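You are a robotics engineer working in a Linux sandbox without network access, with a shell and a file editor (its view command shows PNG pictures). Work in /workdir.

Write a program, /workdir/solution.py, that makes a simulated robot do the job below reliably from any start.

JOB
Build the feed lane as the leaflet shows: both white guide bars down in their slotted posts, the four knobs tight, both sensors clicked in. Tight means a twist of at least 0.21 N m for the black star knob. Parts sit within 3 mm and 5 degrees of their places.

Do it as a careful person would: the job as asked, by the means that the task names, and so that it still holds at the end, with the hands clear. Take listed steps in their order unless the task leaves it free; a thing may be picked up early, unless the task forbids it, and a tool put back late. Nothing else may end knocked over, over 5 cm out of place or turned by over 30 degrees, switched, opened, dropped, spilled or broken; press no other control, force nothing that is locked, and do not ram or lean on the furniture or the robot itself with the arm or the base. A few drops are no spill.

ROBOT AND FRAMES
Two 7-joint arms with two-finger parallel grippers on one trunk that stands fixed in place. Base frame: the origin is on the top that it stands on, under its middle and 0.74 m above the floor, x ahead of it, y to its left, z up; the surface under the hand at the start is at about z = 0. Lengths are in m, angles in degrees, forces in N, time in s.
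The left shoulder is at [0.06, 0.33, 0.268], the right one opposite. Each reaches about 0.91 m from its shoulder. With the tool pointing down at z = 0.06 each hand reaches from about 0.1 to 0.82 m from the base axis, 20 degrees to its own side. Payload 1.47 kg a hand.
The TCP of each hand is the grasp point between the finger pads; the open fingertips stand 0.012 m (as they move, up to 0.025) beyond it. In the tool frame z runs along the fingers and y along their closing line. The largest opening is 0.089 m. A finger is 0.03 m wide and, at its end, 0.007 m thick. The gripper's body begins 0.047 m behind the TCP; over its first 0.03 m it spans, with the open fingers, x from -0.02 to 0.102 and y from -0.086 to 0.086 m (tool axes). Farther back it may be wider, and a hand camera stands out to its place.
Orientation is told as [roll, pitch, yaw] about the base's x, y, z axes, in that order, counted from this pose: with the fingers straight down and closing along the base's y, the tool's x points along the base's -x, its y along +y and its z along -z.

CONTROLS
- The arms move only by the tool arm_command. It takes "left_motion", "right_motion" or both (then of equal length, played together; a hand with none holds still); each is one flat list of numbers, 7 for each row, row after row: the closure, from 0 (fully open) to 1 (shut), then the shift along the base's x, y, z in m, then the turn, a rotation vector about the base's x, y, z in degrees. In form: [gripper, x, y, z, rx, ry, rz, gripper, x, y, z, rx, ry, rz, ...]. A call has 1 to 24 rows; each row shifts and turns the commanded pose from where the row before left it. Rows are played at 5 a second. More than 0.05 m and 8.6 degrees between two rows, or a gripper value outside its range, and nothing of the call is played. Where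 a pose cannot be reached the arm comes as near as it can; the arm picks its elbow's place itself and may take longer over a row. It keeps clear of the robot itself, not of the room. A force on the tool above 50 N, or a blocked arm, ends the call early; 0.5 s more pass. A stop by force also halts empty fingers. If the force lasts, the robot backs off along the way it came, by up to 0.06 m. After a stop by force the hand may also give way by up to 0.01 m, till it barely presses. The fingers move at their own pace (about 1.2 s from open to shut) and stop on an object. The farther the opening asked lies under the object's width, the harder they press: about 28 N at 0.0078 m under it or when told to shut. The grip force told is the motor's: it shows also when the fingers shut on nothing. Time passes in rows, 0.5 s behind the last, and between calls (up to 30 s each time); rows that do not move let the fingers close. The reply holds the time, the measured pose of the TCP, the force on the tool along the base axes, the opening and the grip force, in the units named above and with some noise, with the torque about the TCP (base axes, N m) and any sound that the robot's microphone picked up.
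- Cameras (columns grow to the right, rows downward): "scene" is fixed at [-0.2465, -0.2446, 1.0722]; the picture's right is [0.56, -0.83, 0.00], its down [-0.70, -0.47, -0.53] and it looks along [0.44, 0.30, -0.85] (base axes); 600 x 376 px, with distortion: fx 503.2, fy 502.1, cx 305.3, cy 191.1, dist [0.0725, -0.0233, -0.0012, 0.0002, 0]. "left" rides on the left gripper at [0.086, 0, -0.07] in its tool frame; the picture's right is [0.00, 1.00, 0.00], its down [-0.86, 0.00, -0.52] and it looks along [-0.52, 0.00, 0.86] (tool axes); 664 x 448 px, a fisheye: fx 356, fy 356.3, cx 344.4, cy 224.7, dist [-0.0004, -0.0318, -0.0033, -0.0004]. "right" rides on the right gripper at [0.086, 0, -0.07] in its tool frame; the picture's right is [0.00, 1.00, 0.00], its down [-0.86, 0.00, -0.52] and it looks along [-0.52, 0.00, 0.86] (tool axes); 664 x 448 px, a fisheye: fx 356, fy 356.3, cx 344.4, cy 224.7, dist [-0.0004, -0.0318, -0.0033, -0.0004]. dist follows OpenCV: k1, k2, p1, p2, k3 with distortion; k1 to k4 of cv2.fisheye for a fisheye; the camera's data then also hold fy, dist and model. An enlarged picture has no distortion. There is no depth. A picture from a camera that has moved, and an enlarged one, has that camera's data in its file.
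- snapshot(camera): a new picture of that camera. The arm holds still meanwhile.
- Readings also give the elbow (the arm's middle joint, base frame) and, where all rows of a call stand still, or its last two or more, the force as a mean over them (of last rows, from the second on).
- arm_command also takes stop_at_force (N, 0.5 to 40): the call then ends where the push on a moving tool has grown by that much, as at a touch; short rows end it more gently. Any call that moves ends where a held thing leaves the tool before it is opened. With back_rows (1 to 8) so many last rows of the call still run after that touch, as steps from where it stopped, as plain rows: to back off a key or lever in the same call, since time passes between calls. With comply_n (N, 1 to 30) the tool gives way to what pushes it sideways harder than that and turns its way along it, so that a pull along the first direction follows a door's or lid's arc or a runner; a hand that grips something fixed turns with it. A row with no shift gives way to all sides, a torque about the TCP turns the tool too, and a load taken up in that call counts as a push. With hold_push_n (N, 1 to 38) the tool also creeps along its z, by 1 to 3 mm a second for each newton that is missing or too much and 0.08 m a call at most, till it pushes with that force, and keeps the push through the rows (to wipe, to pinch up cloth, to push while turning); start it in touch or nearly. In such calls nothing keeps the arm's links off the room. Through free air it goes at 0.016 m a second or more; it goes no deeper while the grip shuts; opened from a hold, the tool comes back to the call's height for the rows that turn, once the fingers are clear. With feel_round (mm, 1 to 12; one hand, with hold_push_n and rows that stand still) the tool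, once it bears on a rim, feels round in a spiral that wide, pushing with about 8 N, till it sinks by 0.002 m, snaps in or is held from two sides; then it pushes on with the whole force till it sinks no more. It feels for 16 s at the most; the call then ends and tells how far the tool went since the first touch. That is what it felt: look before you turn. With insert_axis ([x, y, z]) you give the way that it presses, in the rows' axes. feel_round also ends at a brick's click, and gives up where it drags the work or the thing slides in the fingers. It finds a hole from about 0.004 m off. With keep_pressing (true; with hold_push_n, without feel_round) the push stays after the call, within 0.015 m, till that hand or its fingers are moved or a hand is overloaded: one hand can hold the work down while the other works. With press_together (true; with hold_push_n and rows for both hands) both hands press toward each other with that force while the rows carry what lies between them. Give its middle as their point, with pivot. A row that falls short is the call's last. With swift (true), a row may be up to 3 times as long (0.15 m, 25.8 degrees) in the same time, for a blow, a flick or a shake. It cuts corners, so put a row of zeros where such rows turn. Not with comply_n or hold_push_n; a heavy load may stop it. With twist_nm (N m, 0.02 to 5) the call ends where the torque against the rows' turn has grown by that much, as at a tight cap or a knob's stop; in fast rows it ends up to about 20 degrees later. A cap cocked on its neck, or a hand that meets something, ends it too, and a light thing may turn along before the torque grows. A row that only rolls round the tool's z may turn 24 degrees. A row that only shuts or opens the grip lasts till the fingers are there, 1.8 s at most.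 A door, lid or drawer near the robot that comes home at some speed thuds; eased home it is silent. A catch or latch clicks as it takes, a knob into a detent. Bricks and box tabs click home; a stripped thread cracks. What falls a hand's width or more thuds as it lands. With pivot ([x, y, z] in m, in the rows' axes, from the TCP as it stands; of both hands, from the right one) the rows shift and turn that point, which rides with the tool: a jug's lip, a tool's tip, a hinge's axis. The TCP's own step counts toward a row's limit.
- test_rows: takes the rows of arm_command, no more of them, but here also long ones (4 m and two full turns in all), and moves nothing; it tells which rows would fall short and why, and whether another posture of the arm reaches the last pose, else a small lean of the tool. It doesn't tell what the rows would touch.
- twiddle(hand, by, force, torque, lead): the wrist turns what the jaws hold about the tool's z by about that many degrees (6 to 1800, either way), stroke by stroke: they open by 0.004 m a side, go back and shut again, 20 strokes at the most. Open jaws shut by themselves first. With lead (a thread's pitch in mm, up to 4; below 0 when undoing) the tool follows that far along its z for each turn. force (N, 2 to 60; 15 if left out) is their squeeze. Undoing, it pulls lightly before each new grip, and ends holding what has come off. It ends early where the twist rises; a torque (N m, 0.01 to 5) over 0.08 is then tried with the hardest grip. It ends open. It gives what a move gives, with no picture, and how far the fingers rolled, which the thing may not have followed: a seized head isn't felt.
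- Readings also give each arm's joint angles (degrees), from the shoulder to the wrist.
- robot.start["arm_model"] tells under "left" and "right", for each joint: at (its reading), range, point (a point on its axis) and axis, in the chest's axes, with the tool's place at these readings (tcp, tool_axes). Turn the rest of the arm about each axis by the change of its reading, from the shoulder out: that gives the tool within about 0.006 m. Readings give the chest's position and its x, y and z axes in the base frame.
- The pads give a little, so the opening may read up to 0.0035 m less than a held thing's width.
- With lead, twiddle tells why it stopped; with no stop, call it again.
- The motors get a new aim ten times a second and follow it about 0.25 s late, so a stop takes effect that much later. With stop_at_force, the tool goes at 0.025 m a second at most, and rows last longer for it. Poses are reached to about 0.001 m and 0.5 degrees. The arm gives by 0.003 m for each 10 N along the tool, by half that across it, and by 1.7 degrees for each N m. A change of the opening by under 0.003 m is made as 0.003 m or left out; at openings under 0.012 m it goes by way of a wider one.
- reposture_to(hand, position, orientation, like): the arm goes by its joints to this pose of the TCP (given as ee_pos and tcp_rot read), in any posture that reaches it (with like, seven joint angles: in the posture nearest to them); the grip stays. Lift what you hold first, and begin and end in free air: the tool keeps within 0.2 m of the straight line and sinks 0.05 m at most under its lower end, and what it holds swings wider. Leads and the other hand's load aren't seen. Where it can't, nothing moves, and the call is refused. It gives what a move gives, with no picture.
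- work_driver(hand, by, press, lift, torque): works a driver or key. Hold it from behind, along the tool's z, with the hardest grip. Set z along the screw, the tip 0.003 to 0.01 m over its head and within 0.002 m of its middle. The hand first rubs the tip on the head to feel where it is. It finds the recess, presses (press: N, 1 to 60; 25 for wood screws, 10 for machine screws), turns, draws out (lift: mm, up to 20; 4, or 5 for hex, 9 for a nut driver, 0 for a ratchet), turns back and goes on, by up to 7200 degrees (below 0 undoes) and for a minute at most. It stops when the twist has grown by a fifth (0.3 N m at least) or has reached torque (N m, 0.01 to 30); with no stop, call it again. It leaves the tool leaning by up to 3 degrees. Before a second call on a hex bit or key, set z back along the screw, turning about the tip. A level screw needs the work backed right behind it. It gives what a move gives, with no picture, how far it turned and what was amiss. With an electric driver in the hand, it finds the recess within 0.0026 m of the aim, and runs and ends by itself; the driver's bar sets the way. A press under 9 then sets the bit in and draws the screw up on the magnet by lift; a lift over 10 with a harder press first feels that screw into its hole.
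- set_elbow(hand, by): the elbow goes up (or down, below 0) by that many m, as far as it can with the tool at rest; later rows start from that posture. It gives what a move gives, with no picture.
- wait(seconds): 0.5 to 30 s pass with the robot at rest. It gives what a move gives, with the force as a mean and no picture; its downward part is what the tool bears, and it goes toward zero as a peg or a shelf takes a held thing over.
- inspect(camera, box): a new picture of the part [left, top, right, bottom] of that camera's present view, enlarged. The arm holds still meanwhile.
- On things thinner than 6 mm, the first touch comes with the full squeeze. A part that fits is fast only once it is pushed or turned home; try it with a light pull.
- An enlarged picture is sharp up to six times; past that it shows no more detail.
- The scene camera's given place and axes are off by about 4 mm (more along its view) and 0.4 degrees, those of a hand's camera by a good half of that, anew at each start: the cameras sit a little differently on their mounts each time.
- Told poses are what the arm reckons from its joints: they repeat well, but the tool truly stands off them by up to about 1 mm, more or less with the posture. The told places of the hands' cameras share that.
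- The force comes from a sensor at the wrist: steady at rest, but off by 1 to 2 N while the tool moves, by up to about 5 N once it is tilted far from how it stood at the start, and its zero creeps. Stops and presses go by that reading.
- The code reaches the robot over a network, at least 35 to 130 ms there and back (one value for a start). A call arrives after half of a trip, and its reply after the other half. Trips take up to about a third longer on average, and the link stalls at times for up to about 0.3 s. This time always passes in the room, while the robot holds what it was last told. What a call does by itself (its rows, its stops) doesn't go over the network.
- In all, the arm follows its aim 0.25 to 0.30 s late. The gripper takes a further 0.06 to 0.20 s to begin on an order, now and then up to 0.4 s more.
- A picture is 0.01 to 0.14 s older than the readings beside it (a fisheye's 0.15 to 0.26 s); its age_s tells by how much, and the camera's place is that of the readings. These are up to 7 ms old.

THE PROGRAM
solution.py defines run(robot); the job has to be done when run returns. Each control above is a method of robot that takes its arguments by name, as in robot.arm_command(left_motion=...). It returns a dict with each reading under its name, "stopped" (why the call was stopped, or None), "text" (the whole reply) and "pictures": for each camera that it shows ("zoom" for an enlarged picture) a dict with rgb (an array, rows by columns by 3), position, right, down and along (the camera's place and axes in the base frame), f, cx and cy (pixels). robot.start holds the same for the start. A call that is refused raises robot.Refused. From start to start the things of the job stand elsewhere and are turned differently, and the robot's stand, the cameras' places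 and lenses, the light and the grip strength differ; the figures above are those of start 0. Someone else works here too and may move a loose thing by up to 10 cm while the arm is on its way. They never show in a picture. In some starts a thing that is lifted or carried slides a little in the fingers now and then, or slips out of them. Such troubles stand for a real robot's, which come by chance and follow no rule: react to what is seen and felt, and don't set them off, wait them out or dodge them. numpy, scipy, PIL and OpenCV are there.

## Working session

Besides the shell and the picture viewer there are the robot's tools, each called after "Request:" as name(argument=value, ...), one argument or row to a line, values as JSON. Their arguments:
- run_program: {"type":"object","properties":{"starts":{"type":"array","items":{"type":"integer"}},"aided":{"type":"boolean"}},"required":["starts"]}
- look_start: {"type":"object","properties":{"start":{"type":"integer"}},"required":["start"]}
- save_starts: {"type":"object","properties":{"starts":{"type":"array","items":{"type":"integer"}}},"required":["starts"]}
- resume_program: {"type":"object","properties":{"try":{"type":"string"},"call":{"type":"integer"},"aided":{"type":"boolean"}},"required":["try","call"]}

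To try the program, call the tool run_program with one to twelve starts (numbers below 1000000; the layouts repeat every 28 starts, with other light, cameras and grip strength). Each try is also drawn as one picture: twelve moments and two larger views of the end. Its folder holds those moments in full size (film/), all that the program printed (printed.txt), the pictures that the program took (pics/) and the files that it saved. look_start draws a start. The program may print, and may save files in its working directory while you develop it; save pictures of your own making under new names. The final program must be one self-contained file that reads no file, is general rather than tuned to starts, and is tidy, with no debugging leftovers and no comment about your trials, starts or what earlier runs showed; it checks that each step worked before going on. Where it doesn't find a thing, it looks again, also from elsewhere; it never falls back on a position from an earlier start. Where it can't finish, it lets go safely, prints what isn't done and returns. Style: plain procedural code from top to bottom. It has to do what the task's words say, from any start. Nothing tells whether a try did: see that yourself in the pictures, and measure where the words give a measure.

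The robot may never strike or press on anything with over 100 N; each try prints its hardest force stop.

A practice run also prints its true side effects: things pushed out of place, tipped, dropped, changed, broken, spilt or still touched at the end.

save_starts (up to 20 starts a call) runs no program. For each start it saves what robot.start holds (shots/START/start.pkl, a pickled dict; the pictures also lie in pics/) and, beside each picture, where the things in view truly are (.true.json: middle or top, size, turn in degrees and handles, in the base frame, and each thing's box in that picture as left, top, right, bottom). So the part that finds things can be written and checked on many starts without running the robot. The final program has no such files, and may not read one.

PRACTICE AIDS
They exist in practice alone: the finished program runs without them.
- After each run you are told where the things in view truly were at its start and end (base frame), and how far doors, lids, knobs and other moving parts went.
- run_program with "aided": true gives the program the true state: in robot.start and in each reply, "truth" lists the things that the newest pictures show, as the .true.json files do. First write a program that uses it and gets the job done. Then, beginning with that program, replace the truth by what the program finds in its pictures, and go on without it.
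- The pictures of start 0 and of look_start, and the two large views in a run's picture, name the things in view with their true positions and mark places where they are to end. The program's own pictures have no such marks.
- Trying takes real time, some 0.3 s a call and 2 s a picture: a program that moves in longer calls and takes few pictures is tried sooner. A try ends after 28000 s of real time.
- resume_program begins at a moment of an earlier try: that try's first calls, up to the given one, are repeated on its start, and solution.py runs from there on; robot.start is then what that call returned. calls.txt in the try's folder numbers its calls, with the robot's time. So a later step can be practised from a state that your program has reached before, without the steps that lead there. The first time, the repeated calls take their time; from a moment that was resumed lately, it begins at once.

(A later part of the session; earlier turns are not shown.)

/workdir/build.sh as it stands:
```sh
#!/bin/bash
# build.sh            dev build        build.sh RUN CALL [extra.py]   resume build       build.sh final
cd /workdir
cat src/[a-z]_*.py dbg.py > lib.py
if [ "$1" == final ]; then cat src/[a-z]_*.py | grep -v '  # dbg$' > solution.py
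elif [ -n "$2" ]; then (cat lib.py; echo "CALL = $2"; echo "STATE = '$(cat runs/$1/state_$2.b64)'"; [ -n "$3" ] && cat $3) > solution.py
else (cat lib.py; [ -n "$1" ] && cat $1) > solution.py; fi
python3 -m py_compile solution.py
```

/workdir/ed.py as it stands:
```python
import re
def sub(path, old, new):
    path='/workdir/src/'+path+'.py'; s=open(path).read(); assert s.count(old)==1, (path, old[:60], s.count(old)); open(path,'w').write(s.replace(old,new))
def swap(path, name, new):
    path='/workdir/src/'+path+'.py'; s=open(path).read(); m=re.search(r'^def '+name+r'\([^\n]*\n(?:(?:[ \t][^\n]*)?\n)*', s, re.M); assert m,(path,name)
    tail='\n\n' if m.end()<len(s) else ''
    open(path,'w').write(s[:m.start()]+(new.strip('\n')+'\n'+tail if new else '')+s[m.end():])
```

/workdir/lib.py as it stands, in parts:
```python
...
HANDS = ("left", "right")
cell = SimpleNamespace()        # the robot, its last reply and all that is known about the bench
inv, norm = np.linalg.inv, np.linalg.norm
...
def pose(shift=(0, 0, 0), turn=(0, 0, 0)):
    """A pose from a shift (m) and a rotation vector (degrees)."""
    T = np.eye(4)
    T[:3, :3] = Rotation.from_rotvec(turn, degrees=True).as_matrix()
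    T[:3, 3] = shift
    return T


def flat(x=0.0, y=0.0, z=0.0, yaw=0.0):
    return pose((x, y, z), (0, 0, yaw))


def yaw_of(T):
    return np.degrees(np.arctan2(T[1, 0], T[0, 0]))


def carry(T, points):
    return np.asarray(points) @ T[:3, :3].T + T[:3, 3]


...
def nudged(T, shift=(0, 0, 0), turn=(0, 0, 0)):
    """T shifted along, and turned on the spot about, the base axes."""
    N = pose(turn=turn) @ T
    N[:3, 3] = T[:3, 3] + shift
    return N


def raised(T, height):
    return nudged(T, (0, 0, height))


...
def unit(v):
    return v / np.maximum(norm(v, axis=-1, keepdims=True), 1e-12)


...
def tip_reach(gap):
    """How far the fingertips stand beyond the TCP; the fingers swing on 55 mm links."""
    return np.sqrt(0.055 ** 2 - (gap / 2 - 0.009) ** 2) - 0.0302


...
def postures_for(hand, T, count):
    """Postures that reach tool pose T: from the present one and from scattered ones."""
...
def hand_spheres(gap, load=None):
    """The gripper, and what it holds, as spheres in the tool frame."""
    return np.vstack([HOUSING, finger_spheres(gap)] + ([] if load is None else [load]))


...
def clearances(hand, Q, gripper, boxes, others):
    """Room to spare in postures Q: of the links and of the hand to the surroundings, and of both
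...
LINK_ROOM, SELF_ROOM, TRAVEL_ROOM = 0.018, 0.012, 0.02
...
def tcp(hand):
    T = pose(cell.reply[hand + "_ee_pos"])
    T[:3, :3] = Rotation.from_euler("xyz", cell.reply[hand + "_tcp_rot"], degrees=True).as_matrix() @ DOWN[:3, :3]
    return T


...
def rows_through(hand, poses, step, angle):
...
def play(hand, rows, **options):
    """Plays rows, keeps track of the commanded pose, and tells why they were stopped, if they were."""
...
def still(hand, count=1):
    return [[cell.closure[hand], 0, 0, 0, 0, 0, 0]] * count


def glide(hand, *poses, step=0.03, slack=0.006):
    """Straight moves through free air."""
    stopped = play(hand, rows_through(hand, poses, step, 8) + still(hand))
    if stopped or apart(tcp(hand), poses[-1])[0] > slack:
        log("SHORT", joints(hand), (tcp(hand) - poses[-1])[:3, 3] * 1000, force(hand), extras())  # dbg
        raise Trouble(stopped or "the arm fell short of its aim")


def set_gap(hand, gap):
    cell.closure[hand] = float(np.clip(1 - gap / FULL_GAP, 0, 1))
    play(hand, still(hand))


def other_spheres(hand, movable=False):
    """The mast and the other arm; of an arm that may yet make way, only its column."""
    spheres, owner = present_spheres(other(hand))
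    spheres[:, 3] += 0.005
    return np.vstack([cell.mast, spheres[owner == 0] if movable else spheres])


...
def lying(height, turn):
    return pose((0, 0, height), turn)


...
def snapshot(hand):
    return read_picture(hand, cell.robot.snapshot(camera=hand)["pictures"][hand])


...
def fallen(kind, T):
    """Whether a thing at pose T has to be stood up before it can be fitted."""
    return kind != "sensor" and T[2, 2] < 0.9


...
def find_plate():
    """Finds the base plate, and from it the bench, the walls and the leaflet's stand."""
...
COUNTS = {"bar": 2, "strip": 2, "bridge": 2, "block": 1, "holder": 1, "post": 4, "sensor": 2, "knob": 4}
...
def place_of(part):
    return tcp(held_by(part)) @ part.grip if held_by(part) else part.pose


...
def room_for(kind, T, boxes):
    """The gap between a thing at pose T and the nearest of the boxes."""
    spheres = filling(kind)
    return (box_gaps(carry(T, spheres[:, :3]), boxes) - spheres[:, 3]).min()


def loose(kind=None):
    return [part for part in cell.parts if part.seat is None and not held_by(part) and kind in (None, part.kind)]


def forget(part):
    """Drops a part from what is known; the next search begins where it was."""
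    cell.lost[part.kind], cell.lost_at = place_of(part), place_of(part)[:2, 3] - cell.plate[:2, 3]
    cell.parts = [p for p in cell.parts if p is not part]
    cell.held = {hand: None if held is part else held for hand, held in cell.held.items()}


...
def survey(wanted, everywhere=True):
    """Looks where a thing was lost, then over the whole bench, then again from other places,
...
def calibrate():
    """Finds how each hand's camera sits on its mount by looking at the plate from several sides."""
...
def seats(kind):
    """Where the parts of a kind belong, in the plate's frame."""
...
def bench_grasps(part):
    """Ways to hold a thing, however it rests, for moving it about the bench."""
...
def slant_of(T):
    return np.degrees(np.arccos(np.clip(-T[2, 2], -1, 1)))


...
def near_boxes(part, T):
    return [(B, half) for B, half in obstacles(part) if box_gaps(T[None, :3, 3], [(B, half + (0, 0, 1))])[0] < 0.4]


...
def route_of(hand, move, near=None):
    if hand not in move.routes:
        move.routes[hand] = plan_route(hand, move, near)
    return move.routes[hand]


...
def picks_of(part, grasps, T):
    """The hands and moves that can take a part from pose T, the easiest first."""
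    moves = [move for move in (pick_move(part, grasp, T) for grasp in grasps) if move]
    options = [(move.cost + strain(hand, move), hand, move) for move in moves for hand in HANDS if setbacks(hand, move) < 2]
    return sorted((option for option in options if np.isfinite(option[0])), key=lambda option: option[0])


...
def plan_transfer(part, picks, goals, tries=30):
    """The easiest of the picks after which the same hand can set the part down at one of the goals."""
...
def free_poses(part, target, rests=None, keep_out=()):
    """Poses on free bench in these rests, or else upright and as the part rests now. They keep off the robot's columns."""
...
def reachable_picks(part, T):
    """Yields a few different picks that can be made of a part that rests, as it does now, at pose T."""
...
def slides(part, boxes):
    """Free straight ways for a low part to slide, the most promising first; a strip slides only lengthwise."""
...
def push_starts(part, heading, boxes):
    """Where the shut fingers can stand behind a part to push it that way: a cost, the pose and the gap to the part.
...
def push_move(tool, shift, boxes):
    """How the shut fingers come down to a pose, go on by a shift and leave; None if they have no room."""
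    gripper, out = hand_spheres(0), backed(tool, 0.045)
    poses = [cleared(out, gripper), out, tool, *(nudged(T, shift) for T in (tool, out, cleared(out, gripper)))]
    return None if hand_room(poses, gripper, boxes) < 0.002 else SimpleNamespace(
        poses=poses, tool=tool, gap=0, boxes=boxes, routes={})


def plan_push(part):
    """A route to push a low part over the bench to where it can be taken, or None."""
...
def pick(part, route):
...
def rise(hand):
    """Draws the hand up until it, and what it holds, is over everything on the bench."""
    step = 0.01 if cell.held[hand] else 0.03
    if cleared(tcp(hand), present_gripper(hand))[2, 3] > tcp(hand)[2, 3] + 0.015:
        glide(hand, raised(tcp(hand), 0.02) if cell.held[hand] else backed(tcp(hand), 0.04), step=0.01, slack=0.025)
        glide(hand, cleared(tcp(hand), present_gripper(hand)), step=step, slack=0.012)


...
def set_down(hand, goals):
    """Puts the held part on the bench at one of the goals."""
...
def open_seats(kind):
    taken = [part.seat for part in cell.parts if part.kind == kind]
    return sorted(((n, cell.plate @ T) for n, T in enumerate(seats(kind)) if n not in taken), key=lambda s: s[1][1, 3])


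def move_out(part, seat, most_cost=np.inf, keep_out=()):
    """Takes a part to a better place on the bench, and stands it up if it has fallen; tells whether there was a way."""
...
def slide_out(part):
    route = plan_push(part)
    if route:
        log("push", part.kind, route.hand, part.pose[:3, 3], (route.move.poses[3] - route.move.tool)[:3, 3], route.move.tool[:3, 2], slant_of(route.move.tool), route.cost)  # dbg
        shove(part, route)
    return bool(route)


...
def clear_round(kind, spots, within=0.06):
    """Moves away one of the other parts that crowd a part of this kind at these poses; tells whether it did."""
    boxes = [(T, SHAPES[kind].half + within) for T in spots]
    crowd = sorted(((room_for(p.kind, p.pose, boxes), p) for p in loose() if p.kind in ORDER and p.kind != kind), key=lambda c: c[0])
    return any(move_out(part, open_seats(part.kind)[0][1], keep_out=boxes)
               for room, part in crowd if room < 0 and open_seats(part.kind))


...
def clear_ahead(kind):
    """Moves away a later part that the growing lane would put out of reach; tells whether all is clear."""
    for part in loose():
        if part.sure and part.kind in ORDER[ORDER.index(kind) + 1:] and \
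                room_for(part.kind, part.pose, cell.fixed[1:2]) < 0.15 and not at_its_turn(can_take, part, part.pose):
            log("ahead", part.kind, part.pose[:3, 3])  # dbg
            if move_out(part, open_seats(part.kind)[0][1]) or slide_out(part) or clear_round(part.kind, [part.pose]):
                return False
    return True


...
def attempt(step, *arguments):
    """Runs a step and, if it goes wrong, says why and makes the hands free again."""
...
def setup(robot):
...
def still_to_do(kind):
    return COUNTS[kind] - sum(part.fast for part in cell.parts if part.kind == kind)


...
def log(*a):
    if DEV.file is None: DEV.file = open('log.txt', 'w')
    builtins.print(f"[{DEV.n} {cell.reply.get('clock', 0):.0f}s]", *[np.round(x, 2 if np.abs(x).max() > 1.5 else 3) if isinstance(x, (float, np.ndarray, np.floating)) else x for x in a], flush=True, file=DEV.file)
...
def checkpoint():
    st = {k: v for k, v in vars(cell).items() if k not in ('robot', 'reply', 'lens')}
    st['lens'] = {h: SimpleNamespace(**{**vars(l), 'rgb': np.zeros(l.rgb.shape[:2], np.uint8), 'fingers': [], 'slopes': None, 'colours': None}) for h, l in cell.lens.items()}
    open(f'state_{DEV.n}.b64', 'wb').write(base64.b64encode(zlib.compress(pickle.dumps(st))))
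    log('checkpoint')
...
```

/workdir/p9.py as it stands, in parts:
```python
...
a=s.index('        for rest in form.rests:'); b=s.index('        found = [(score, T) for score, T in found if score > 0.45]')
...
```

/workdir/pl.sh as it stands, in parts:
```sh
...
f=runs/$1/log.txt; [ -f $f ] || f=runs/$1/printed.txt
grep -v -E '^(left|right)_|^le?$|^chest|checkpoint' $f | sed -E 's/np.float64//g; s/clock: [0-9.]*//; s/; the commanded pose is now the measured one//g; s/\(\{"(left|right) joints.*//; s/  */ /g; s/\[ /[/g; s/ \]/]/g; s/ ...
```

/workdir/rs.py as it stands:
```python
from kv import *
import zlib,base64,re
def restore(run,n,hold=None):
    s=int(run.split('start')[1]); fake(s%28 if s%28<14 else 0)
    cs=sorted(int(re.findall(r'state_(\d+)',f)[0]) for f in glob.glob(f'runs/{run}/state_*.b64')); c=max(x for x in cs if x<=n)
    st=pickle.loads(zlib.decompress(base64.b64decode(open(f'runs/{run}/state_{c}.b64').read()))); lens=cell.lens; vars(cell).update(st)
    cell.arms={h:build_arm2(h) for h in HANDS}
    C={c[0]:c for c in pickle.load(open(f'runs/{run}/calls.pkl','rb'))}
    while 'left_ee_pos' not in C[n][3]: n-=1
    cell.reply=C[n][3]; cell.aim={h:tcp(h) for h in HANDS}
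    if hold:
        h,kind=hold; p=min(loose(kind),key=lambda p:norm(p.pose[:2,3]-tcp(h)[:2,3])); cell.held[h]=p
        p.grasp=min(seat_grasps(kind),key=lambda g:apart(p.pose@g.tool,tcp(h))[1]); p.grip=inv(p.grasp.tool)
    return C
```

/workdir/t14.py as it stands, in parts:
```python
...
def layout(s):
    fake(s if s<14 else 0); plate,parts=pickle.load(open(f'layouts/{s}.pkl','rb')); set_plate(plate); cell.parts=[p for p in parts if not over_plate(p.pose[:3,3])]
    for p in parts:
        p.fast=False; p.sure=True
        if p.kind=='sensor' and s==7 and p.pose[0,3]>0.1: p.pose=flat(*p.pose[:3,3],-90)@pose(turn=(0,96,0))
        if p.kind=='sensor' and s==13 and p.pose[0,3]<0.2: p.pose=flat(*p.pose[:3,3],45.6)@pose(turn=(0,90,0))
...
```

View /workdir/pics/m1.png

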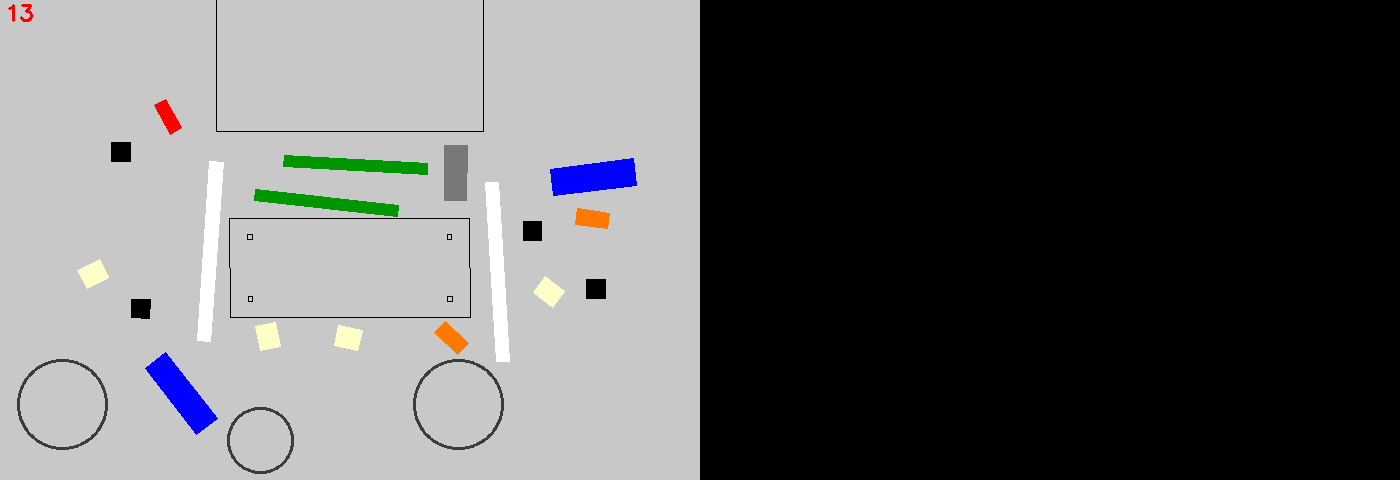

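```bash
cd /workdir && cat > t52.py <<'EOF'
from t14 import *
import t14
def go(seed):
    layout(13); cell.rng=np.random.default_rng(seed)
    p=min(loose('sensor'),key=lambda p:p.pose[0,3]); p.pose=flat(.172+seed*.0003-.0005,-.318,.013,49-seed)@pose(turn=(0,90,0))
    for n,q in enumerate(loose('strip')): q.pose=cell.plate@seats('strip')[n]; q.seat=n
    def pk(part,route): cell.cur=part; cell.sl=f"{round(slant_of(route.move.tool)) or ''}"+(f'*{route.cost:.0f}' if route.cost>2 else '')
    def sd(hand,goals): cell.cur.pose=goals[0]; print(f'({cell.cur.kind[:2]}{hand[0].upper()}{cell.sl or ""}>{goals[0][0,3]:.2f},{goals[0][1,3]:.2f})',end='')
    def dg(part,r): sh=(r.move.poses[3]-r.move.tool)[:3,3]; part.pose=nudged(part.pose,sh-.004*unit(sh)); print(f'<push {part.kind[:2]}{r.hand[0].upper()}{slant_of(r.move.tool):.0f}*{r.cost:.0f} {sh[:2]} tipz {carry(r.move.tool,(0,0,tip_reach(0)))[2]:.3f} z {r.move.tool[:3,2].round(2)} xdot {abs(r.move.tool[:3,0]@unit(sh)):.1f}>',end='')
    lib.pick,lib.set_down,lib.shove,lib.survey,lib.log=pk,sd,dg,lambda *k,**o:None,lambda *a:print('AHEAD',a[1],end=' ') if a[0]=='ahead' else None
    t0=time.time(); any(clear_ahead('post') for _ in range(8)); print(f' [{time.time()-t0:.0f}s]',p.pose[:2,3],flush=True)
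for s in map(int,sys.argv[1:]): go(s)
EOF
cat > p1.py <<'EOF'
from ed import *
sub('i_work','''            if move_out(part, open_seats(part.kind)[0][1]) or slide_out(part) or clear_round(part.kind, [part.pose]):
''','''            if move_out(part, open_seats(part.kind)[0][1]) or slide_out(part) or \\
                    any(clear_round(part.kind, [part.pose], within) for within in (0.06, 0.15)):
''')
EOF
python3 p1.py && ./build.sh && export OMP_NUM_THREADS=1; (timeout 550 python3 t52.py 0 1 2 > o1.txt 2>&1 &  timeout 550 python3 t52.py 3 4 5 > o2.txt 2>&1; wait); cat o1.txt o2.txt
```

```text
AHEAD sensor <push seR44*9 [-0.009  0.035] tipz 0.025 z [-0.17 -0.67 -0.72] xdot 0.2>AHEAD sensor (seR45*4>0.45,-0.10) [52s] [ 0.445 -0.105]
AHEAD sensor <push seR44*9 [-0.009  0.035] tipz 0.025 z [-0.17 -0.67 -0.72] xdot 0.2>AHEAD sensor (seR45*3>0.45,-0.10) [53s] [ 0.445 -0.105]
AHEAD sensor <push seR44*9 [-0.009  0.035] tipz 0.025 z [-0.17 -0.67 -0.72] xdot 0.2>AHEAD sensor (seR45*3>0.45,-0.10) [51s] [ 0.445 -0.105]
AHEAD sensor <push seR44*9 [-0.009  0.035] tipz 0.025 z [-0.17 -0.67 -0.72] xdot 0.2>AHEAD sensor (seR45*4>0.45,-0.10) [52s] [ 0.445 -0.105]
AHEAD sensor <push seR40*20 [0.    0.038] tipz 0.022 z [-0.   -0.64 -0.77] xdot 0.0>AHEAD sensor (seR45*4>0.45,-0.10) [54s] [ 0.445 -0.105]
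AHEAD sensor <push seR40*10 [0.    0.038] tipz 0.022 z [-0.   -0.64 -0.77] xdot 0.0>AHEAD sensor (seL15*4>0.45,-0.10) [50s] [ 0.445 -0.105]
```

```bash
cd /workdir && ls runs/023_start13/state*; cat > t53.py <<'EOF'
from rs import *
restore('023_start13',170)
p=min(loose('sensor'),key=lambda p:p.pose[0,3]); print(p.pose, cell.plate[:3,3], yaw_of(cell.plate), len(cell.setbacks))
boxes=near_boxes(p,p.pose); print('here',room_for('sensor',p.pose,boxes))
S=slides(p,boxes); print([(h,round(norm(s),3)) for h,s in S])
for h in sorted(set(h for h,s in S)):
    st=push_starts(p,h,boxes); print(h,len(st),[(round(c,1),T[:3,2].round(2).tolist()) for c,T,g in st[:6]])
t0=time.time(); r=plan_push(p); print(r and (r.hand,r.cost,r.move.tool[:3,2]),time.time()-t0)
EOF
OMP_NUM_THREADS=1 python3 t53.py | sed 's/np.float64//g'
```

```text
runs/023_start13/state_168.b64
runs/023_start13/state_81.b64
[[ 0.001 -0.754  0.657  0.172]
 [ 0.001  0.657  0.754 -0.318]
 [-1.    -0.     0.001  0.013]
 [ 0.     0.     0.     1.   ]] [ 0.286 -0.15   0.   ] -0.01689107480144114 0
here 0.00964307451046857
[(180, (0.03)), (165, (0.03)), (195, (0.03)), (150, (0.03)), (210, (0.03)), (135, (0.055)), (150, (0.055)), (165, (0.055)), (180, (0.055)), (195, (0.055)), (210, (0.055)), (225, (0.055)), (240, (0.055)), (120, (0.055)), (135, (0.03)), (225, (0.03)), (120, (0.08)), (135, (0.08)), (150, (0.08)), (165, (0.08)), (180, (0.08)), (195, (0.08)), (210, (0.08)), (225, (0.08)), (240, (0.08)), (255, (0.08)), (120, (0.1)), (135, (0.1)), (150, (0.1)), (165, (0.1)), (180, (0.1)), (195, (0.1)), (210, (0.1)), (225, (0.1)), (240, (0.1)), (255, (0.1)), (270, (0.1)), (120, (0.03)), (240, (0.03)), (135, (0.12)), (150, (0.12)), (165, (0.12)), (180, (0.12)), (195, (0.12)), (210, (0.12)), (225, (0.12)), (240, (0.12)), (255, (0.12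)), (270, (0.12)), (270, (0.08)), (255, (0.055)), (105, (0.08)), (105, (0.055)), (135, (0.14)), (150, (0.14)), (165, (0.14)), (180, (0.14)), (195, (0.14)), (210, (0.14)), (225, (0.14)), (240, (0.14)), (255, (0.14)), (270, (0.14)), (105, (0.1)), (105, (0.03)), (120, (0.12)), (255, (0.03)), (90, (0.03)), (270, (0.03)), (120, (0.14)), (270, (0.055)), (90, (0.055)), (90, (0.08)), (105, (0.12)), (90, (0.1)), (90, (0.12))]
90 21 [((2.6), [-0.34, 0.0, -0.94]), ((1.8), [-0.0, 0.34, -0.94]), ((2.7), [-0.34, 0.32, -0.88]), ((6.3), [-0.64, 0.26, -0.72]), ((4.4), [-0.0, 0.64, -0.77]), ((3.1), [-0.34, 0.32, -0.88])]
105 21 [((1.8), [-0.09, 0.33, -0.94]), ((2.7), [-0.41, 0.22, -0.88]), ((5.2), [-0.17, 0.62, -0.77]), ((5.1), [0.17, 0.67, -0.72]), ((2.7), [-0.41, 0.22, -0.88]), ((5.2), [-0.17, 0.62, -0.77])]
120 19 [((2.6), [-0.17, 0.3, -0.94]), ((5.5), [-0.01, 0.69, -0.72]), ((6.3), [-0.6, 0.35, -0.72]), ((2.6), [-0.17, 0.3, -0.94]), ((6.3), [-0.6, 0.35, -0.72]), ((5.5), [-0.01, 0.69, -0.72])]
135 14 [((7.7), [0.11, 0.8, -0.59]), ((7.7), [0.11, 0.8, -0.59]), ((3.0), [-0.0, -0.0, -1.0]), ((4.8), [-0.24, 0.24, -0.94]), ((6.5), [0.01, 0.47, -0.88]), ((8.5), [0.19, -0.67, -0.72])]
150 9 [((6.0), [-0.3, 0.17, -0.94]), ((6.5), [-0.11, 0.46, -0.88]), ((8.9), [0.09, 0.69, -0.72]), ((7.4), [-0.56, 0.32, -0.77]), ((8.1), [-0.35, 0.6, -0.72]), ((5.7), [-0.11, 0.46, -0.88])]
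165 11 [((5.2), [0.09, 0.33, -0.94]), ((8.9), [0.09, -0.69, -0.72]), ((5.7), [-0.22, 0.41, -0.88]), ((9.3), [-0.09, 0.69, -0.72]), ((8.1), [-0.49, 0.49, -0.72]), ((5.2), [0.09, 0.33, -0.94])]
180 18 [((5.2), [0.0, 0.34, -0.94]), ((7.4), [0.0, 0.64, -0.77]), ((7.8), [-0.0, -0.64, -0.77]), ((10.0), [0.0, 0.82, -0.57]), ((6.5), [0.32, -0.34, -0.88]), ((8.1), [0.26, -0.64, -0.72])]
195 13 [((7.8), [-0.17, 0.62, -0.77]), ((6.9), [0.22, 0.41, -0.88]), ((8.1), [0.09, 0.69, -0.72]), ((8.5), [-0.49, -0.49, -0.72]), ((10.7), [-0.64, 0.49, -0.59]), ((5.2), [0.09, -0.33, -0.94])]
210 14 [((4.8), [0.17, -0.3, -0.94]), ((8.6), [-0.32, 0.56, -0.77]), ((8.2), [0.32, -0.56, -0.77]), ((9.3), [-0.09, 0.69, -0.72]), ((6.5), [-0.11, -0.46, -0.88]), ((7.4), [-0.56, -0.32, -0.77])]
225 12 [((4.8), [0.24, -0.24, -0.94]), ((4.8), [-0.24, -0.24, -0.94]), ((5.7), [0.01, -0.47, -0.88]), ((9.3), [0.27, -0.64, -0.72]), ((8.6), [-0.45, -0.45, -0.77]), ((8.9), [-0.67, -0.19, -0.72])]
240 15 [((3.9), [0.14, -0.45, -0.88]), ((3.9), [0.14, -0.45, -0.88]), ((5.9), [0.11, -0.46, -0.88]), ((5.6), [0.3, -0.17, -0.94]), ((4.8), [-0.17, -0.3, -0.94]), ((5.7), [0.14, -0.45, -0.88])]
255 26 [((1.8), [-0.09, -0.33, -0.94]), ((3.1), [-0.41, -0.22, -0.88]), ((0.0), [-0.0, 0.0, -1.0]), ((1.8), [-0.09, -0.33, -0.94]), ((2.7), [0.25, -0.4, -0.88]), ((3.1), [-0.41, -0.22, -0.88])]
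270 22 [((2.7), [-0.34, -0.32, -0.88]), ((5.1), [-0.64, -0.26, -0.72]), ((5.1), [-0.34, -0.6, -0.72]), ((0.4), [-0.0, 0.0, -1.0]), ((2.6), [-0.34, 0.0, -0.94]), ((1.8), [-0.0, -0.34, -0.94])]
None 30.145682096481323
```

```bash
cd /workdir && cat > t53.py <<'EOF'
from rs import *
restore('023_start13',170)
p=min(loose('sensor'),key=lambda p:p.pose[0,3])
boxes=near_boxes(p,p.pose)
S=slides(p,boxes); starts={}
for h,shift in S:
    if h not in (90,105,120,240,255,270): continue
    starts.setdefault(h,push_starts(p,h,boxes))
    moves=[m for m in (push_move(T,shift+g*unit(shift),boxes) for c,T,g in starts[h]) if m]
    pk=next(reachable_picks(p,nudged(p.pose,shift)),None)
    out=[]
    for m in moves:
        for hand in HANDS:
            Q=postures_for(hand,m.tool,96)
            if not len(Q): continue
            l,_,o=clearances(hand,Q,hand_spheres(0),boxes,other_spheres(hand,True)); k=np.argmax(np.minimum(l-LINK_ROOM,o-SELF_ROOM))
            if l[k]>0.008 and o[k]>0.005: r=route_of(hand,m); out.append(f'{hand[0]}{m.tool[:2,2].round(2)} l{l[k]*1000:.0f} o{o[k]*1000:.0f} {r and round(r.cost,1)}')
    print(h,round(norm(shift),3),len(moves),'pick',pk and (pk[1],round(route_of(*pk[1:]).cost,1)),out[:8],flush=True)
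EOF
OMP_NUM_THREADS=1 python3 t53.py | sed 's/np.float64//g' | cut -c1-330
```

```text
240 0.055 0 pick None []
120 0.055 0 pick None []
120 0.08 0 pick None []
240 0.08 0 pick None []
255 0.08 0 pick None []
120 0.1 0 pick None []
240 0.1 0 pick None []
255 0.1 0 pick None []
270 0.1 0 pick None []
120 0.03 1 pick None ['l[ 0.01 -0.69] l36 o21 None', 'r[ 0.01 -0.69] l36 o26 None']
240 0.03 1 pick None ['l[-0.32 -0.56] l48 o49 3.5', 'r[-0.32 -0.56] l48 o54 3.3']
240 0.12 0 pick ('right', (18.2)) []
255 0.12 0 pick ('right', (4.9)) []
270 0.12 0 pick ('right', (15.7)) []
270 0.08 0 pick None []
255 0.055 0 pick None []
105 0.08 0 pick ('left', (1.5)) []
105 0.055 0 pick ('left', (4.1)) []
240 0.14 0 pick ('right', (5.3)) []
255 0.14 0 pick ('right', (2.9)) []
270 0.14 0 pick ('right', (7.4)) []
105 0.1 0 pick None []
105 0.03 0 pick ('left', (5.8)) []
120 0.12 0 pick None []
255 0.03 5 pick None ['l[-0.09 -0.33] l45 o29 None', 'r[-0.09 -0.33] l45 o34 None', 'l[-0.49 -0.49] l45 o40 4.8', 'r[-0.49 -0.49] l45 o40 3.6', 'l[-0.49 -0.49] l63 o43 4.2', 'r[-0.49 -0.49] l63 o48 2.2', 'l[-0.09 -0.33] l59 o29 None', 'r[-0.09 -0.33] l59 o34 None']
90 0.03 0 pick ('right', (7.4)) []
270 0.03 3 pick None ['l[-0.34 -0.6 ] l21 o37 12.8', 'r[-0.34 -0.6 ] l21 o42 4.3', 'l[-0.34 -0.6 ] l31 o32 6.3', 'r[-0.34 -0.6 ] l31 o36 3.7', 'l[-0.34 -0.6 ] l31 o32 4.4', 'r[-0.34 -0.6 ] l31 o37 3.7']
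120 0.14 0 pick ('right', (6.9)) []
270 0.055 1 pick None ['l[-0.34 -0.6 ] l31 o32 4.9', 'r[-0.34 -0.6 ] l31 o37 4.5']
90 0.055 0 pick ('left', (3.0)) []
90 0.08 0 pick ('left', (4.3)) []
105 0.12 0 pick None []
90 0.1 0 pick ('left', (2.8)) []
90 0.12 0 pick None []
```

```bash
cd /workdir && cat > t54.py <<'EOF'
from rs import *
def go(seed,n):
    restore('023_start13',n); cell.rng=np.random.default_rng(seed); cell.lost={}
    p=min(loose('sensor'),key=lambda p:p.pose[0,3]); p.pose=nudged(p.pose,(*cell.rng.normal(size=2)*.001*(seed>0),0))
    for k,q in enumerate(loose('strip')): q.pose=cell.plate@seats('strip')[k]; q.seat=k
    def pk(part,route): cell.cur=part; cell.sl=f"{round(slant_of(route.move.tool)) or ''}"+(f'*{route.cost:.0f}' if route.cost>2 else '')
    def sd(hand,goals): cell.cur.pose=goals[0]; print(f'({cell.cur.kind[:2]}{hand[0].upper()}{cell.sl or ""}>{goals[0][0,3]:.2f},{goals[0][1,3]:.2f})',end='')
    def dg(part,r): sh=(r.move.poses[3]-r.move.tool)[:3,3]; part.pose=nudged(part.pose,sh-.004*unit(sh)); print(f'<push {part.kind[:2]}{r.hand[0].upper()}{slant_of(r.move.tool):.0f}*{r.cost:.0f} {sh[:2]} tipz {carry(r.move.tool,(0,0,tip_reach(0)))[2]:.3f} z {r.move.tool[:3,2].round(2)} xdot {abs(r.move.tool[:3,0]@unit(sh)):.1f}>',end='')
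    lib.pick,lib.set_down,lib.shove,lib.survey,lib.log=pk,sd,dg,lambda *k,**o:None,lambda *a:print('AHEAD',a[1],end=' ') if a[0]=='ahead' else None
    t0=time.time(); any(clear_ahead('post') for _ in range(8)); print(f' [{time.time()-t0:.0f}s]',p.pose[:2,3],flush=True)
for s in map(int,sys.argv[1:]): go(s,170)
EOF
export OMP_NUM_THREADS=1; (timeout 550 python3 t54.py 0 1 2 > o1.txt 2>&1 &  timeout 550 python3 t54.py 3 4 5 > o2.txt 2>&1; wait); cat o1.txt o2.txt
```

```text
AHEAD sensor (poL>0.36,0.18)AHEAD sensor <push seR44*8 [-0.053  0.092] tipz 0.025 z [ 0.01 -0.69 -0.72] xdot 0.2> [72s] [ 0.121 -0.23 ]
AHEAD sensor <push seR40*12 [0.    0.036] tipz 0.022 z [-0.    0.64 -0.77] xdot 0.0>AHEAD sensor (seL45*7>0.33,0.18) [62s] [0.325 0.18 ]
AHEAD sensor (poL>0.36,0.18)AHEAD sensor <push seR44*8 [-0.053  0.092] tipz 0.025 z [ 0.01 -0.69 -0.72] xdot 0.2> [82s] [ 0.121 -0.23 ]
AHEAD sensor <push seR20*18 [-0.009  0.035] tipz 0.020 z [-0.09  0.33 -0.94] xdot 0.0>AHEAD sensor (seL30*5>0.33,0.18) [63s] [0.325 0.18 ]
AHEAD sensor (poL>0.36,0.18)AHEAD sensor <push seR44*8 [-0.053  0.092] tipz 0.025 z [ 0.01 -0.69 -0.72] xdot 0.2> [71s] [ 0.121 -0.23 ]
AHEAD sensor (poL>0.36,0.18)AHEAD sensor <push seR44*8 [-0.053  0.092] tipz 0.025 z [ 0.01 -0.69 -0.72] xdot 0.2> [84s] [ 0.12  -0.231]
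```

```bash
cd /workdir && cat > e15.py <<'EOF'
def truth_near(kind, where):
    out = []
    for cam in HANDS + ('scene',):
        tr = cell.robot.snapshot(camera=cam).get('truth', [])
        tr = tr['things'] if isinstance(tr, dict) else tr
        new = [t for t in tr if kind in t['name'] and norm(np.array(t['centre'])[:2] - where[:2]) < 0.03]
        if new: return new[0]['centre'], new[0]['tilt']
def drop_one(part, k):
    opt = next(reachable_picks(part, part.pose), None)
    if not opt: log('no pick', part.kind); return
    hand = opt[1]; pick(part, route_of(hand, opt[2]))
    glide(hand, raised(tcp(hand), -cell.rng.uniform(0.04, 0.07)))
    a = cell.rng.uniform(0, 6.28); T = nudged(tcp(hand), turn=(20 * np.cos(a), 20 * np.sin(a), 0))
    play(hand, rows_through(hand, [T], 0.03, 8))
    log('DROP', part.kind, place_of(part)[:3, 3])
    set_gap(hand, 0.08); forget(part); play(hand, still(hand, 6)); rise(hand)
def right_all(kind):
    for _ in range(2): survey([kind, *cell.lost], everywhere=False)
    ps = [p for p in loose(kind) if fallen(kind, p.pose)]
    if not ps: return True
    log('FALLEN', kind, ps[0].pose[:3, 3], ps[0].pose[:3, 2], truth_near(kind, ps[0].pose[:3, 3]))
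    if not (move_out(ps[0], open_seats(kind)[0][1]) or slide_out(ps[0])): log('NO WAY'); return True
def roll_strip():
    part = loose('strip')[0]; picks = picks_of(part, bench_grasps(part), part.pose)
    goals = sum((free_poses(part, part.pose[:3, 3], [lying(0.016, (s * 58, 0, 0))])[:16] for s in (1, -1)), [])
    plan = plan_transfer(part, picks[:60], goals, 80)
    if not plan: log('no roll'); return
    pick(part, plan.route); set_down(plan.route.hand, plan.goals); forget(part); log('ROLLED')
def real_run(robot):
    setup(robot); find_plate(); calibrate(); survey(COUNTS); checkpoint()
    hard = min(p.pose[0, 3] for p in loose('sensor')) < 0.18 and abs(cell.plate[1, 3] + .15) < .01 and cell.plate[0, 3] > .27
    attempt(fit_next, 'strip')
    if not hard: attempt(roll_strip)
    for _ in range(8):
        if still_to_do('strip'): checkpoint(); attempt(fit_next, 'strip')
    for _ in range(8):
        if attempt(clear_ahead, 'post'): break
    for k, kind in enumerate(['knob', 'post', 'knob'] if hard else ['knob', 'post', 'knob', 'block', 'post', 'knob']):
        ps = [p for p in loose(kind) if not fallen(kind, p.pose)]
        if ps: attempt(drop_one, max(ps, key=lambda p: abs(p.pose[1, 3]) * (abs(p.pose[1, 3] - cell.plate[1, 3]) < .5) + p.pose[0, 3]), k)
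        for _ in range(5):
            checkpoint()
            if attempt(right_all, kind): break
        log('NOW', kind, [(p.pose[:3, 3].round(3).tolist(), round(p.pose[2, 2], 1)) for p in loose(kind)])
EOF
./build.sh e15.py; mkdir -p bak/src_24 && cp src/* bak/src_24/
```

```text
(no output)
```

Request:
run_program(
  starts=[13,0,3,5,8,11],
  aided=true,
)

```text
start 13: the program ran to its end; ended at 903 s after 466 calls; force stops 0; side effects: none; picture: runs/024_start13/film.png
truly, at the start (base frame, m): green slide strip middle [0.395, -0.112, 0.008], turned -96.0 degrees; white guide bar middle [0.314, 0.081, 0.05], turned -4.0 degrees; blue bridge middle [0.077, 0.129, 0.006], turned 128.0 degrees; green slide strip middle [0.457, -0.159, 0.008], turned 87.0 degrees; white guide bar middle [0.28, -0.395, 0.05], turned 3.0 degrees; blue bridge middle [0.438, -0.555, 0.006], turned 7.0 degrees; slotted post middle [0.276, 0.276, 0.052], turned 118.0 degrees; slotted post middle [0.172, -0.015, 0.052], turned 12.0 degrees; slotted post middle [0.246, -0.481, 0.052], turned 53.0 degrees; slotted post middle [0.169, -0.149, 0.052], turned -104.0 degrees; red stop block middle [0.537, 0.151, 0.028], turned 119.0 degrees; orange sensor middle [0.17, -0.319, 0.013], turned 136.0 degrees; orange sensor middle [0.369, -0.554, 0.013], turned 82.0 degrees; black star knob middle [0.479, 0.23, 0.012], turned 33.0 degrees; black star knob middle [0.218, 0.197, 0.012], turned 107.0 degrees; black star knob middle [0.349, -0.452, 0.012], turned 44.0 degrees
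truly, at the end (base frame, m): green slide strip middle [0.266, -0.151, 0.019], turned -90.0 degrees; white guide bar middle [0.314, 0.081, 0.05], turned -4.0 degrees; blue bridge middle [0.077, 0.129, 0.006], turned 128.0 degrees; green slide strip middle [0.305, -0.15, 0.019], turned 90.0 degrees; white guide bar middle [0.444, -0.136, 0.05], turned 90.0 degrees; blue bridge middle [0.438, -0.555, 0.006], turned 7.0 degrees; slotted post middle [0.276, 0.276, 0.052], turned 118.0 degrees; slotted post middle [0.172, -0.015, 0.052], turned 12.0 degrees; slotted post middle [0.13, -0.135, 0.052], turned 0.0 degrees; slotted post middle [0.355, 0.179, 0.052], turned 180.0 degrees; red stop block middle [0.537, 0.151, 0.028], turned 119.0 degrees; orange sensor middle [0.116, -0.25, 0.013], turned -18.0 degrees; orange sensor middle [0.369, -0.554, 0.013], turned 82.0 degrees; black star knob middle [0.479, 0.23, 0.012], turned 33.0 degrees; black star knob middle [0.218, 0.197, 0.012], turned 107.0 degrees; black star knob middle [0.349, -0.452, 0.012], turned 44.0 degrees
0 said; 466 calls;  []

start 0: the program ran to its end; ended at 1113 s after 841 calls; force stops 1, the hardest at 50 N; side effects: lane bar0 is still touched; picture: runs/024_start0/film.png
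truly, at the start (base frame, m): green slide strip middle [0.367, 0.18, 0.008], turned -90.0 degrees; white guide bar middle [0.233, 0.433, 0.05], turned 2.0 degrees; blue bridge middle [0.428, 0.612, 0.006], turned 104.0 degrees; green slide strip middle [0.417, 0.207, 0.008], turned -85.0 degrees; white guide bar middle [0.269, -0.054, 0.05], turned -8.0 degrees; blue bridge middle [0.494, -0.204, 0.006], turned 174.0 degrees; slotted post middle [0.112, 0.492, 0.052], turned -124.0 degrees; slotted post middle [0.395, 0.532, 0.052], turned -27.0 degrees; slotted post middle [0.264, -0.287, 0.052], turned -108.0 degrees; slotted post middle [0.123, 0.104, 0.052], turned -118.0 degrees; red stop block middle [0.293, 0.515, 0.028], turned 156.0 degrees; orange sensor middle [0.098, -0.124, 0.013], turned -19.0 degrees; orange sensor middle [0.37, -0.177, 0.013], turned -68.0 degrees; black star knob middle [0.015, 0.475, 0.012], turned 2.0 degrees; black star knob middle [0.216, 0.593, 0.012], turned -120.0 degrees; black star knob middle [0.093, 0.027, 0.012], turned 155.0 degrees
truly, at the end (base frame, m): green slide strip middle [0.215, 0.2, 0.019], turned -90.0 degrees; white guide bar middle [0.234, 0.421, 0.05], turned 2.0 degrees; blue bridge middle [0.428, 0.612, 0.006], turned 104.0 degrees; green slide strip middle [0.255, 0.2, 0.019], turned -90.0 degrees; white guide bar middle [0.269, -0.054, 0.05], turned -8.0 degrees; blue bridge middle [0.494, -0.204, 0.006], turned 174.0 degrees; slotted post middle [0.066, 0.477, 0.017], turned -38.0 degrees; slotted post middle [0.292, 0.558, 0.017], turned -126.0 degrees; slotted post middle [0.264, -0.287, 0.052], turned -108.0 degrees; slotted post middle [0.123, 0.104, 0.052], turned -118.0 degrees; red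 stop block middle [0.383, -0.325, 0.028], turned -135.0 degrees; orange sensor middle [0.098, -0.124, 0.013], turned -19.0 degrees; orange sensor middle [0.37, -0.177, 0.013], turned -68.0 degrees; black star knob middle [0.385, 0.202, 0.012], turned 180.0 degrees; black star knob middle [0.093, 0.027, 0.012], turned 155.0 degrees; black star knob middle [0.264, -0.121, 0.012], turned -178.0 degrees
11 said; 841 calls; 242:Trouble: the post is not where it was seen. | 258:Trouble: the post is not where it was seen. | 272:Trouble: the post is not where it was seen. | 290:Trouble: the post is not where it was seen. | 310:Trouble: the fingers met something on the way to the post. | 416:Trouble: the fingers did not cl ['553:Trouble: stopped in row 2 (left hand): the force on the tool passed its limit at 50 N (the readings are from after the stop); the commanded pose is now the measured one.']

start 3: the program ran to its end; ended at 911 s after 700 calls; force stops 0; side effects: lane bar0 is still touched; picture: runs/024_start3/film.png
truly, at the start (base frame, m): green slide strip middle [0.348, 0.19, 0.008], turned -97.0 degrees; white guide bar middle [0.227, 0.42, 0.05], turned -2.0 degrees; blue bridge middle [0.464, 0.499, 0.006], turned -110.0 degrees; green slide strip middle [0.409, 0.279, 0.008], turned -86.0 degrees; white guide bar middle [0.396, -0.052, 0.05], turned 1.0 degrees; blue bridge middle [0.42, -0.119, 0.006], turned -78.0 degrees; slotted post middle [0.077, 0.161, 0.052], turned -78.0 degrees; slotted post middle [0.279, 0.502, 0.052], turned -123.0 degrees; slotted post middle [0.206, -0.142, 0.052], turned 55.0 degrees; slotted post middle [0.078, -0.115, 0.052], turned 96.0 degrees; red stop block middle [0.131, 0.551, 0.028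], turned 153.0 degrees; orange sensor middle [0.417, 0.068, 0.013], turned -12.0 degrees; orange sensor middle [0.332, -0.285, 0.013], turned 136.0 degrees; black star knob middle [0.261, 0.563, 0.012], turned 93.0 degrees; black star knob middle [0.212, 0.704, 0.012], turned -167.0 degrees; black star knob middle [0.204, -0.227, 0.012], turned -121.0 degrees
truly, at the end (base frame, m): green slide strip middle [0.255, 0.2, 0.019], turned 90.0 degrees; white guide bar middle [0.226, 0.409, 0.05], turned -3.0 degrees; blue bridge middle [0.464, 0.499, 0.006], turned -110.0 degrees; green slide strip middle [0.215, 0.199, 0.019], turned -90.0 degrees; white guide bar middle [0.396, -0.052, 0.05], turned 1.0 degrees; blue bridge middle [0.42, -0.119, 0.006], turned -78.0 degrees; slotted post middle [0.077, 0.161, 0.052], turned -78.0 degrees; slotted post middle [0.336, 0.064, 0.034], turned -9.0 degrees; slotted post middle [0.206, -0.142, 0.052], turned 55.0 degrees; slotted post middle [0.078, -0.115, 0.052], turned 96.0 degrees; red stop block middle [0.385, -0.22, 0.028], turned -45.0 degrees; orange sensor middle [0.423, 0.056, 0.013], turned -98.0 degrees; orange sensor middle [0.332, -0.285, 0.013], turned 136.0 degrees; black star knob middle [0.536, -0.205, 0.012], turned -165.0 degrees; black star knob middle [0.212, 0.704, 0.012], turned -167.0 degrees; black star knob middle [0.204, -0.227, 0.012], turned -121.0 degrees
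2 said; 700 calls; 116:Trouble: the strip does not sit right. ['374:Trouble: there is no room round the knob.']

start 5: the program ran to its end; ended at 857 s after 624 calls; force stops 0; side effects: none; picture: runs/024_start5/film.png
truly, at the start (base frame, m): green slide strip middle [0.412, -0.151, 0.008], turned -92.0 degrees; white guide bar middle [0.38, 0.104, 0.05], turned 0.0 degrees; blue bridge middle [0.282, 0.361, 0.006], turned 116.0 degrees; green slide strip middle [0.467, -0.138, 0.008], turned -83.0 degrees; white guide bar middle [0.376, -0.411, 0.05], turned -1.0 degrees; blue bridge middle [0.377, -0.548, 0.006], turned 39.0 degrees; slotted post middle [0.247, 0.182, 0.052], turned -25.0 degrees; slotted post middle [0.419, 0.035, 0.052], turned -176.0 degrees; slotted post middle [0.005, -0.22, 0.052], turned -36.0 degrees; slotted post middle [0.449, -0.689, 0.052], turned -112.0 degrees; red stop block middle [0.121, -0.113, 0.028], turned -106.0 degrees; orange sensor middle [0.227, -0.479, 0.013], turned -66.0 degrees; orange sensor middle [0.38, -0.306, 0.027], turned 46.0 degrees; black star knob middle [0.391, 0.221, 0.012], turned 109.0 degrees; black star knob middle [0.468, 0.257, 0.012], turned -96.0 degrees; black star knob middle [0.155, -0.223, 0.012], turned -147.0 degrees
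truly, at the end (base frame, m): green slide strip middle [0.265, -0.15, 0.019], turned 90.0 degrees; white guide bar middle [0.379, 0.157, 0.023], turned 2.0 degrees; blue bridge middle [0.282, 0.362, 0.006], turned 115.0 degrees; green slide strip middle [0.305, -0.15, 0.019], turned -90.0 degrees; white guide bar middle [0.376, -0.411, 0.05], turned -1.0 degrees; blue bridge middle [0.377, -0.548, 0.006], turned 39.0 degrees; slotted post middle [0.508, 0.004, 0.046], turned 96.0 degrees; slotted post middle [0.411, 0.086, 0.032], turned 179.0 degrees; slotted post middle [0.005, -0.22, 0.052], turned -36.0 degrees; slotted post middle [0.449, -0.689, 0.052], turned -112.0 degrees; red stop block middle [0.188, -0.16, 0.021], turned 0.0 degrees; orange sensor middle [0.227, -0.479, 0.013], turned -66.0 degrees; orange sensor middle [0.38, -0.306, 0.027], turned 46.0 degrees; black star knob middle [0.391, 0.221, 0.012], turned 110.0 degrees; black star knob middle [0.445, -0.21, 0.012], turned 0.0 degrees; black star knob middle [0.155, -0.223, 0.012], turned -147.0 degrees
1 said; 624 calls;  ['368:Trouble: the arm did not take the planned posture.']

start 8: the program ran to its end; ended at 1348 s after 994 calls; force stops 0; side effects: none; picture: runs/024_start8/film.png
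truly, at the start (base frame, m): green slide strip middle [0.398, -0.175, 0.008], turned -94.0 degrees; white guide bar middle [0.367, 0.048, 0.05], turned -4.0 degrees; blue bridge middle [0.365, 0.333, 0.006], turned -74.0 degrees; green slide strip middle [0.459, -0.205, 0.008], turned -85.0 degrees; white guide bar middle [0.36, -0.45, 0.05], turned 3.0 degrees; blue bridge middle [0.519, -0.527, 0.006], turned -83.0 degrees; slotted post middle [0.371, 0.171, 0.052], turned 142.0 degrees; slotted post middle [0.227, 0.137, 0.052], turned 15.0 degrees; slotted post middle [0.312, -0.623, 0.052], turned 18.0 degrees; slotted post middle [0.644, -0.527, 0.052], turned -23.0 degrees; red stop block middle [0.535, 0.244, 0.028], turned 13.0 degrees; orange sensor middle [0.293, -0.519, 0.013], turned -15.0 degrees; orange sensor middle [0.416, -0.72, 0.013], turned -3.0 degrees; black star knob middle [0.532, 0.111, 0.012], turned -149.0 degrees; black star knob middle [0.144, -0.001, 0.012], turned 27.0 degrees; black star knob middle [0.192, -0.662, 0.012], turned -139.0 degrees
truly, at the end (base frame, m): green slide strip middle [0.305, -0.2, 0.019], turned -90.0 degrees; white guide bar middle [0.367, 0.048, 0.05], turned -4.0 degrees; blue bridge middle [0.365, 0.333, 0.006], turned -74.0 degrees; green slide strip middle [0.265, -0.2, 0.019], turned -90.0 degrees; white guide bar middle [0.36, -0.45, 0.05], turned 3.0 degrees; blue bridge middle [0.519, -0.527, 0.006], turned -83.0 degrees; slotted post middle [0.371, 0.171, 0.052], turned 142.0 degrees; slotted post middle [0.227, 0.137, 0.052], turned 15.0 degrees; slotted post middle [0.231, -0.669, 0.02], turned 12.0 degrees; slotted post middle [0.445, -0.034, 0.052], turned 90.0 degrees; red stop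 block middle [0.556, 0.168, 0.027], turned 13.0 degrees; orange sensor middle [0.293, -0.519, 0.013], turned -15.0 degrees; orange sensor middle [0.416, -0.72, 0.013], turned -3.0 degrees; black star knob middle [0.445, -0.124, 0.012], turned 0.0 degrees; black star knob middle [0.144, -0.001, 0.012], turned 27.0 degrees; black star knob middle [0.43, -0.305, 0.014], turned 179.0 degrees
2 said; 994 calls; 162:Trouble: the fingers met something on the way to the strip. ['550:Trouble: the post is not where it was seen.']

start 11: the program ran to its end; ended at 717 s after 554 calls; force stops 0; side effects: none; picture: runs/024_start11/film.png
truly, at the start (base frame, m): green slide strip middle [0.398, -0.132, 0.008], turned -95.0 degrees; white guide bar middle [0.259, 0.091, 0.05], turned 12.0 degrees; blue bridge middle [0.43, 0.334, 0.006], turned 4.0 degrees; green slide strip middle [0.47, -0.156, 0.008], turned -80.0 degrees; white guide bar middle [0.308, -0.392, 0.05], turned 1.0 degrees; blue bridge middle [0.431, -0.652, 0.006], turned -96.0 degrees; slotted post middle [0.065, 0.175, 0.052], turned -15.0 degrees; slotted post middle [0.331, 0.18, 0.052], turned 75.0 degrees; slotted post middle [0.101, -0.509, 0.052], turned 44.0 degrees; slotted post middle [0.186, -0.511, 0.052], turned -67.0 degrees; red stop block middle [0.543, 0.11, 0.028], turned 175.0 degrees; orange sensor middle [0.269, -0.464, 0.013], turned -28.0 degrees; orange sensor middle [0.467, -0.317, 0.032], turned 96.0 degrees; black star knob middle [0.351, 0.366, 0.012], turned -150.0 degrees; black star knob middle [0.485, 0.185, 0.012], turned -5.0 degrees; black star knob middle [0.555, -0.452, 0.012], turned 113.0 degrees
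truly, at the end (base frame, m): green slide strip middle [0.305, -0.149, 0.019], turned -90.0 degrees; white guide bar middle [0.259, 0.091, 0.05], turned 12.0 degrees; blue bridge middle [0.43, 0.334, 0.006], turned 4.0 degrees; green slide strip middle [0.266, -0.15, 0.019], turned -90.0 degrees; white guide bar middle [0.308, -0.392, 0.05], turned 1.0 degrees; blue bridge middle [0.431, -0.652, 0.006], turned -96.0 degrees; slotted post middle [0.065, 0.175, 0.052], turned -15.0 degrees; slotted post middle [0.331, 0.18, 0.052], turned 75.0 degrees; slotted post middle [0.444, -0.195, 0.052], turned 42.0 degrees; slotted post middle [0.13, -0.15, 0.052], turned -45.0 degrees; red stop block middle [0.553, 0.192, 0.027], turned 171.0 degrees; orange sensor middle [0.269, -0.464, 0.013], turned -28.0 degrees; orange sensor middle [0.467, -0.317, 0.032], turned 96.0 degrees; black star knob middle [0.351, 0.366, 0.012], turned -150.0 degrees; black star knob middle [0.205, 0.18, 0.012], turned 15.0 degrees; black star knob middle [0.445, -0.014, 0.012], turned 52.0 degrees
0 said; 554 calls;  []
```

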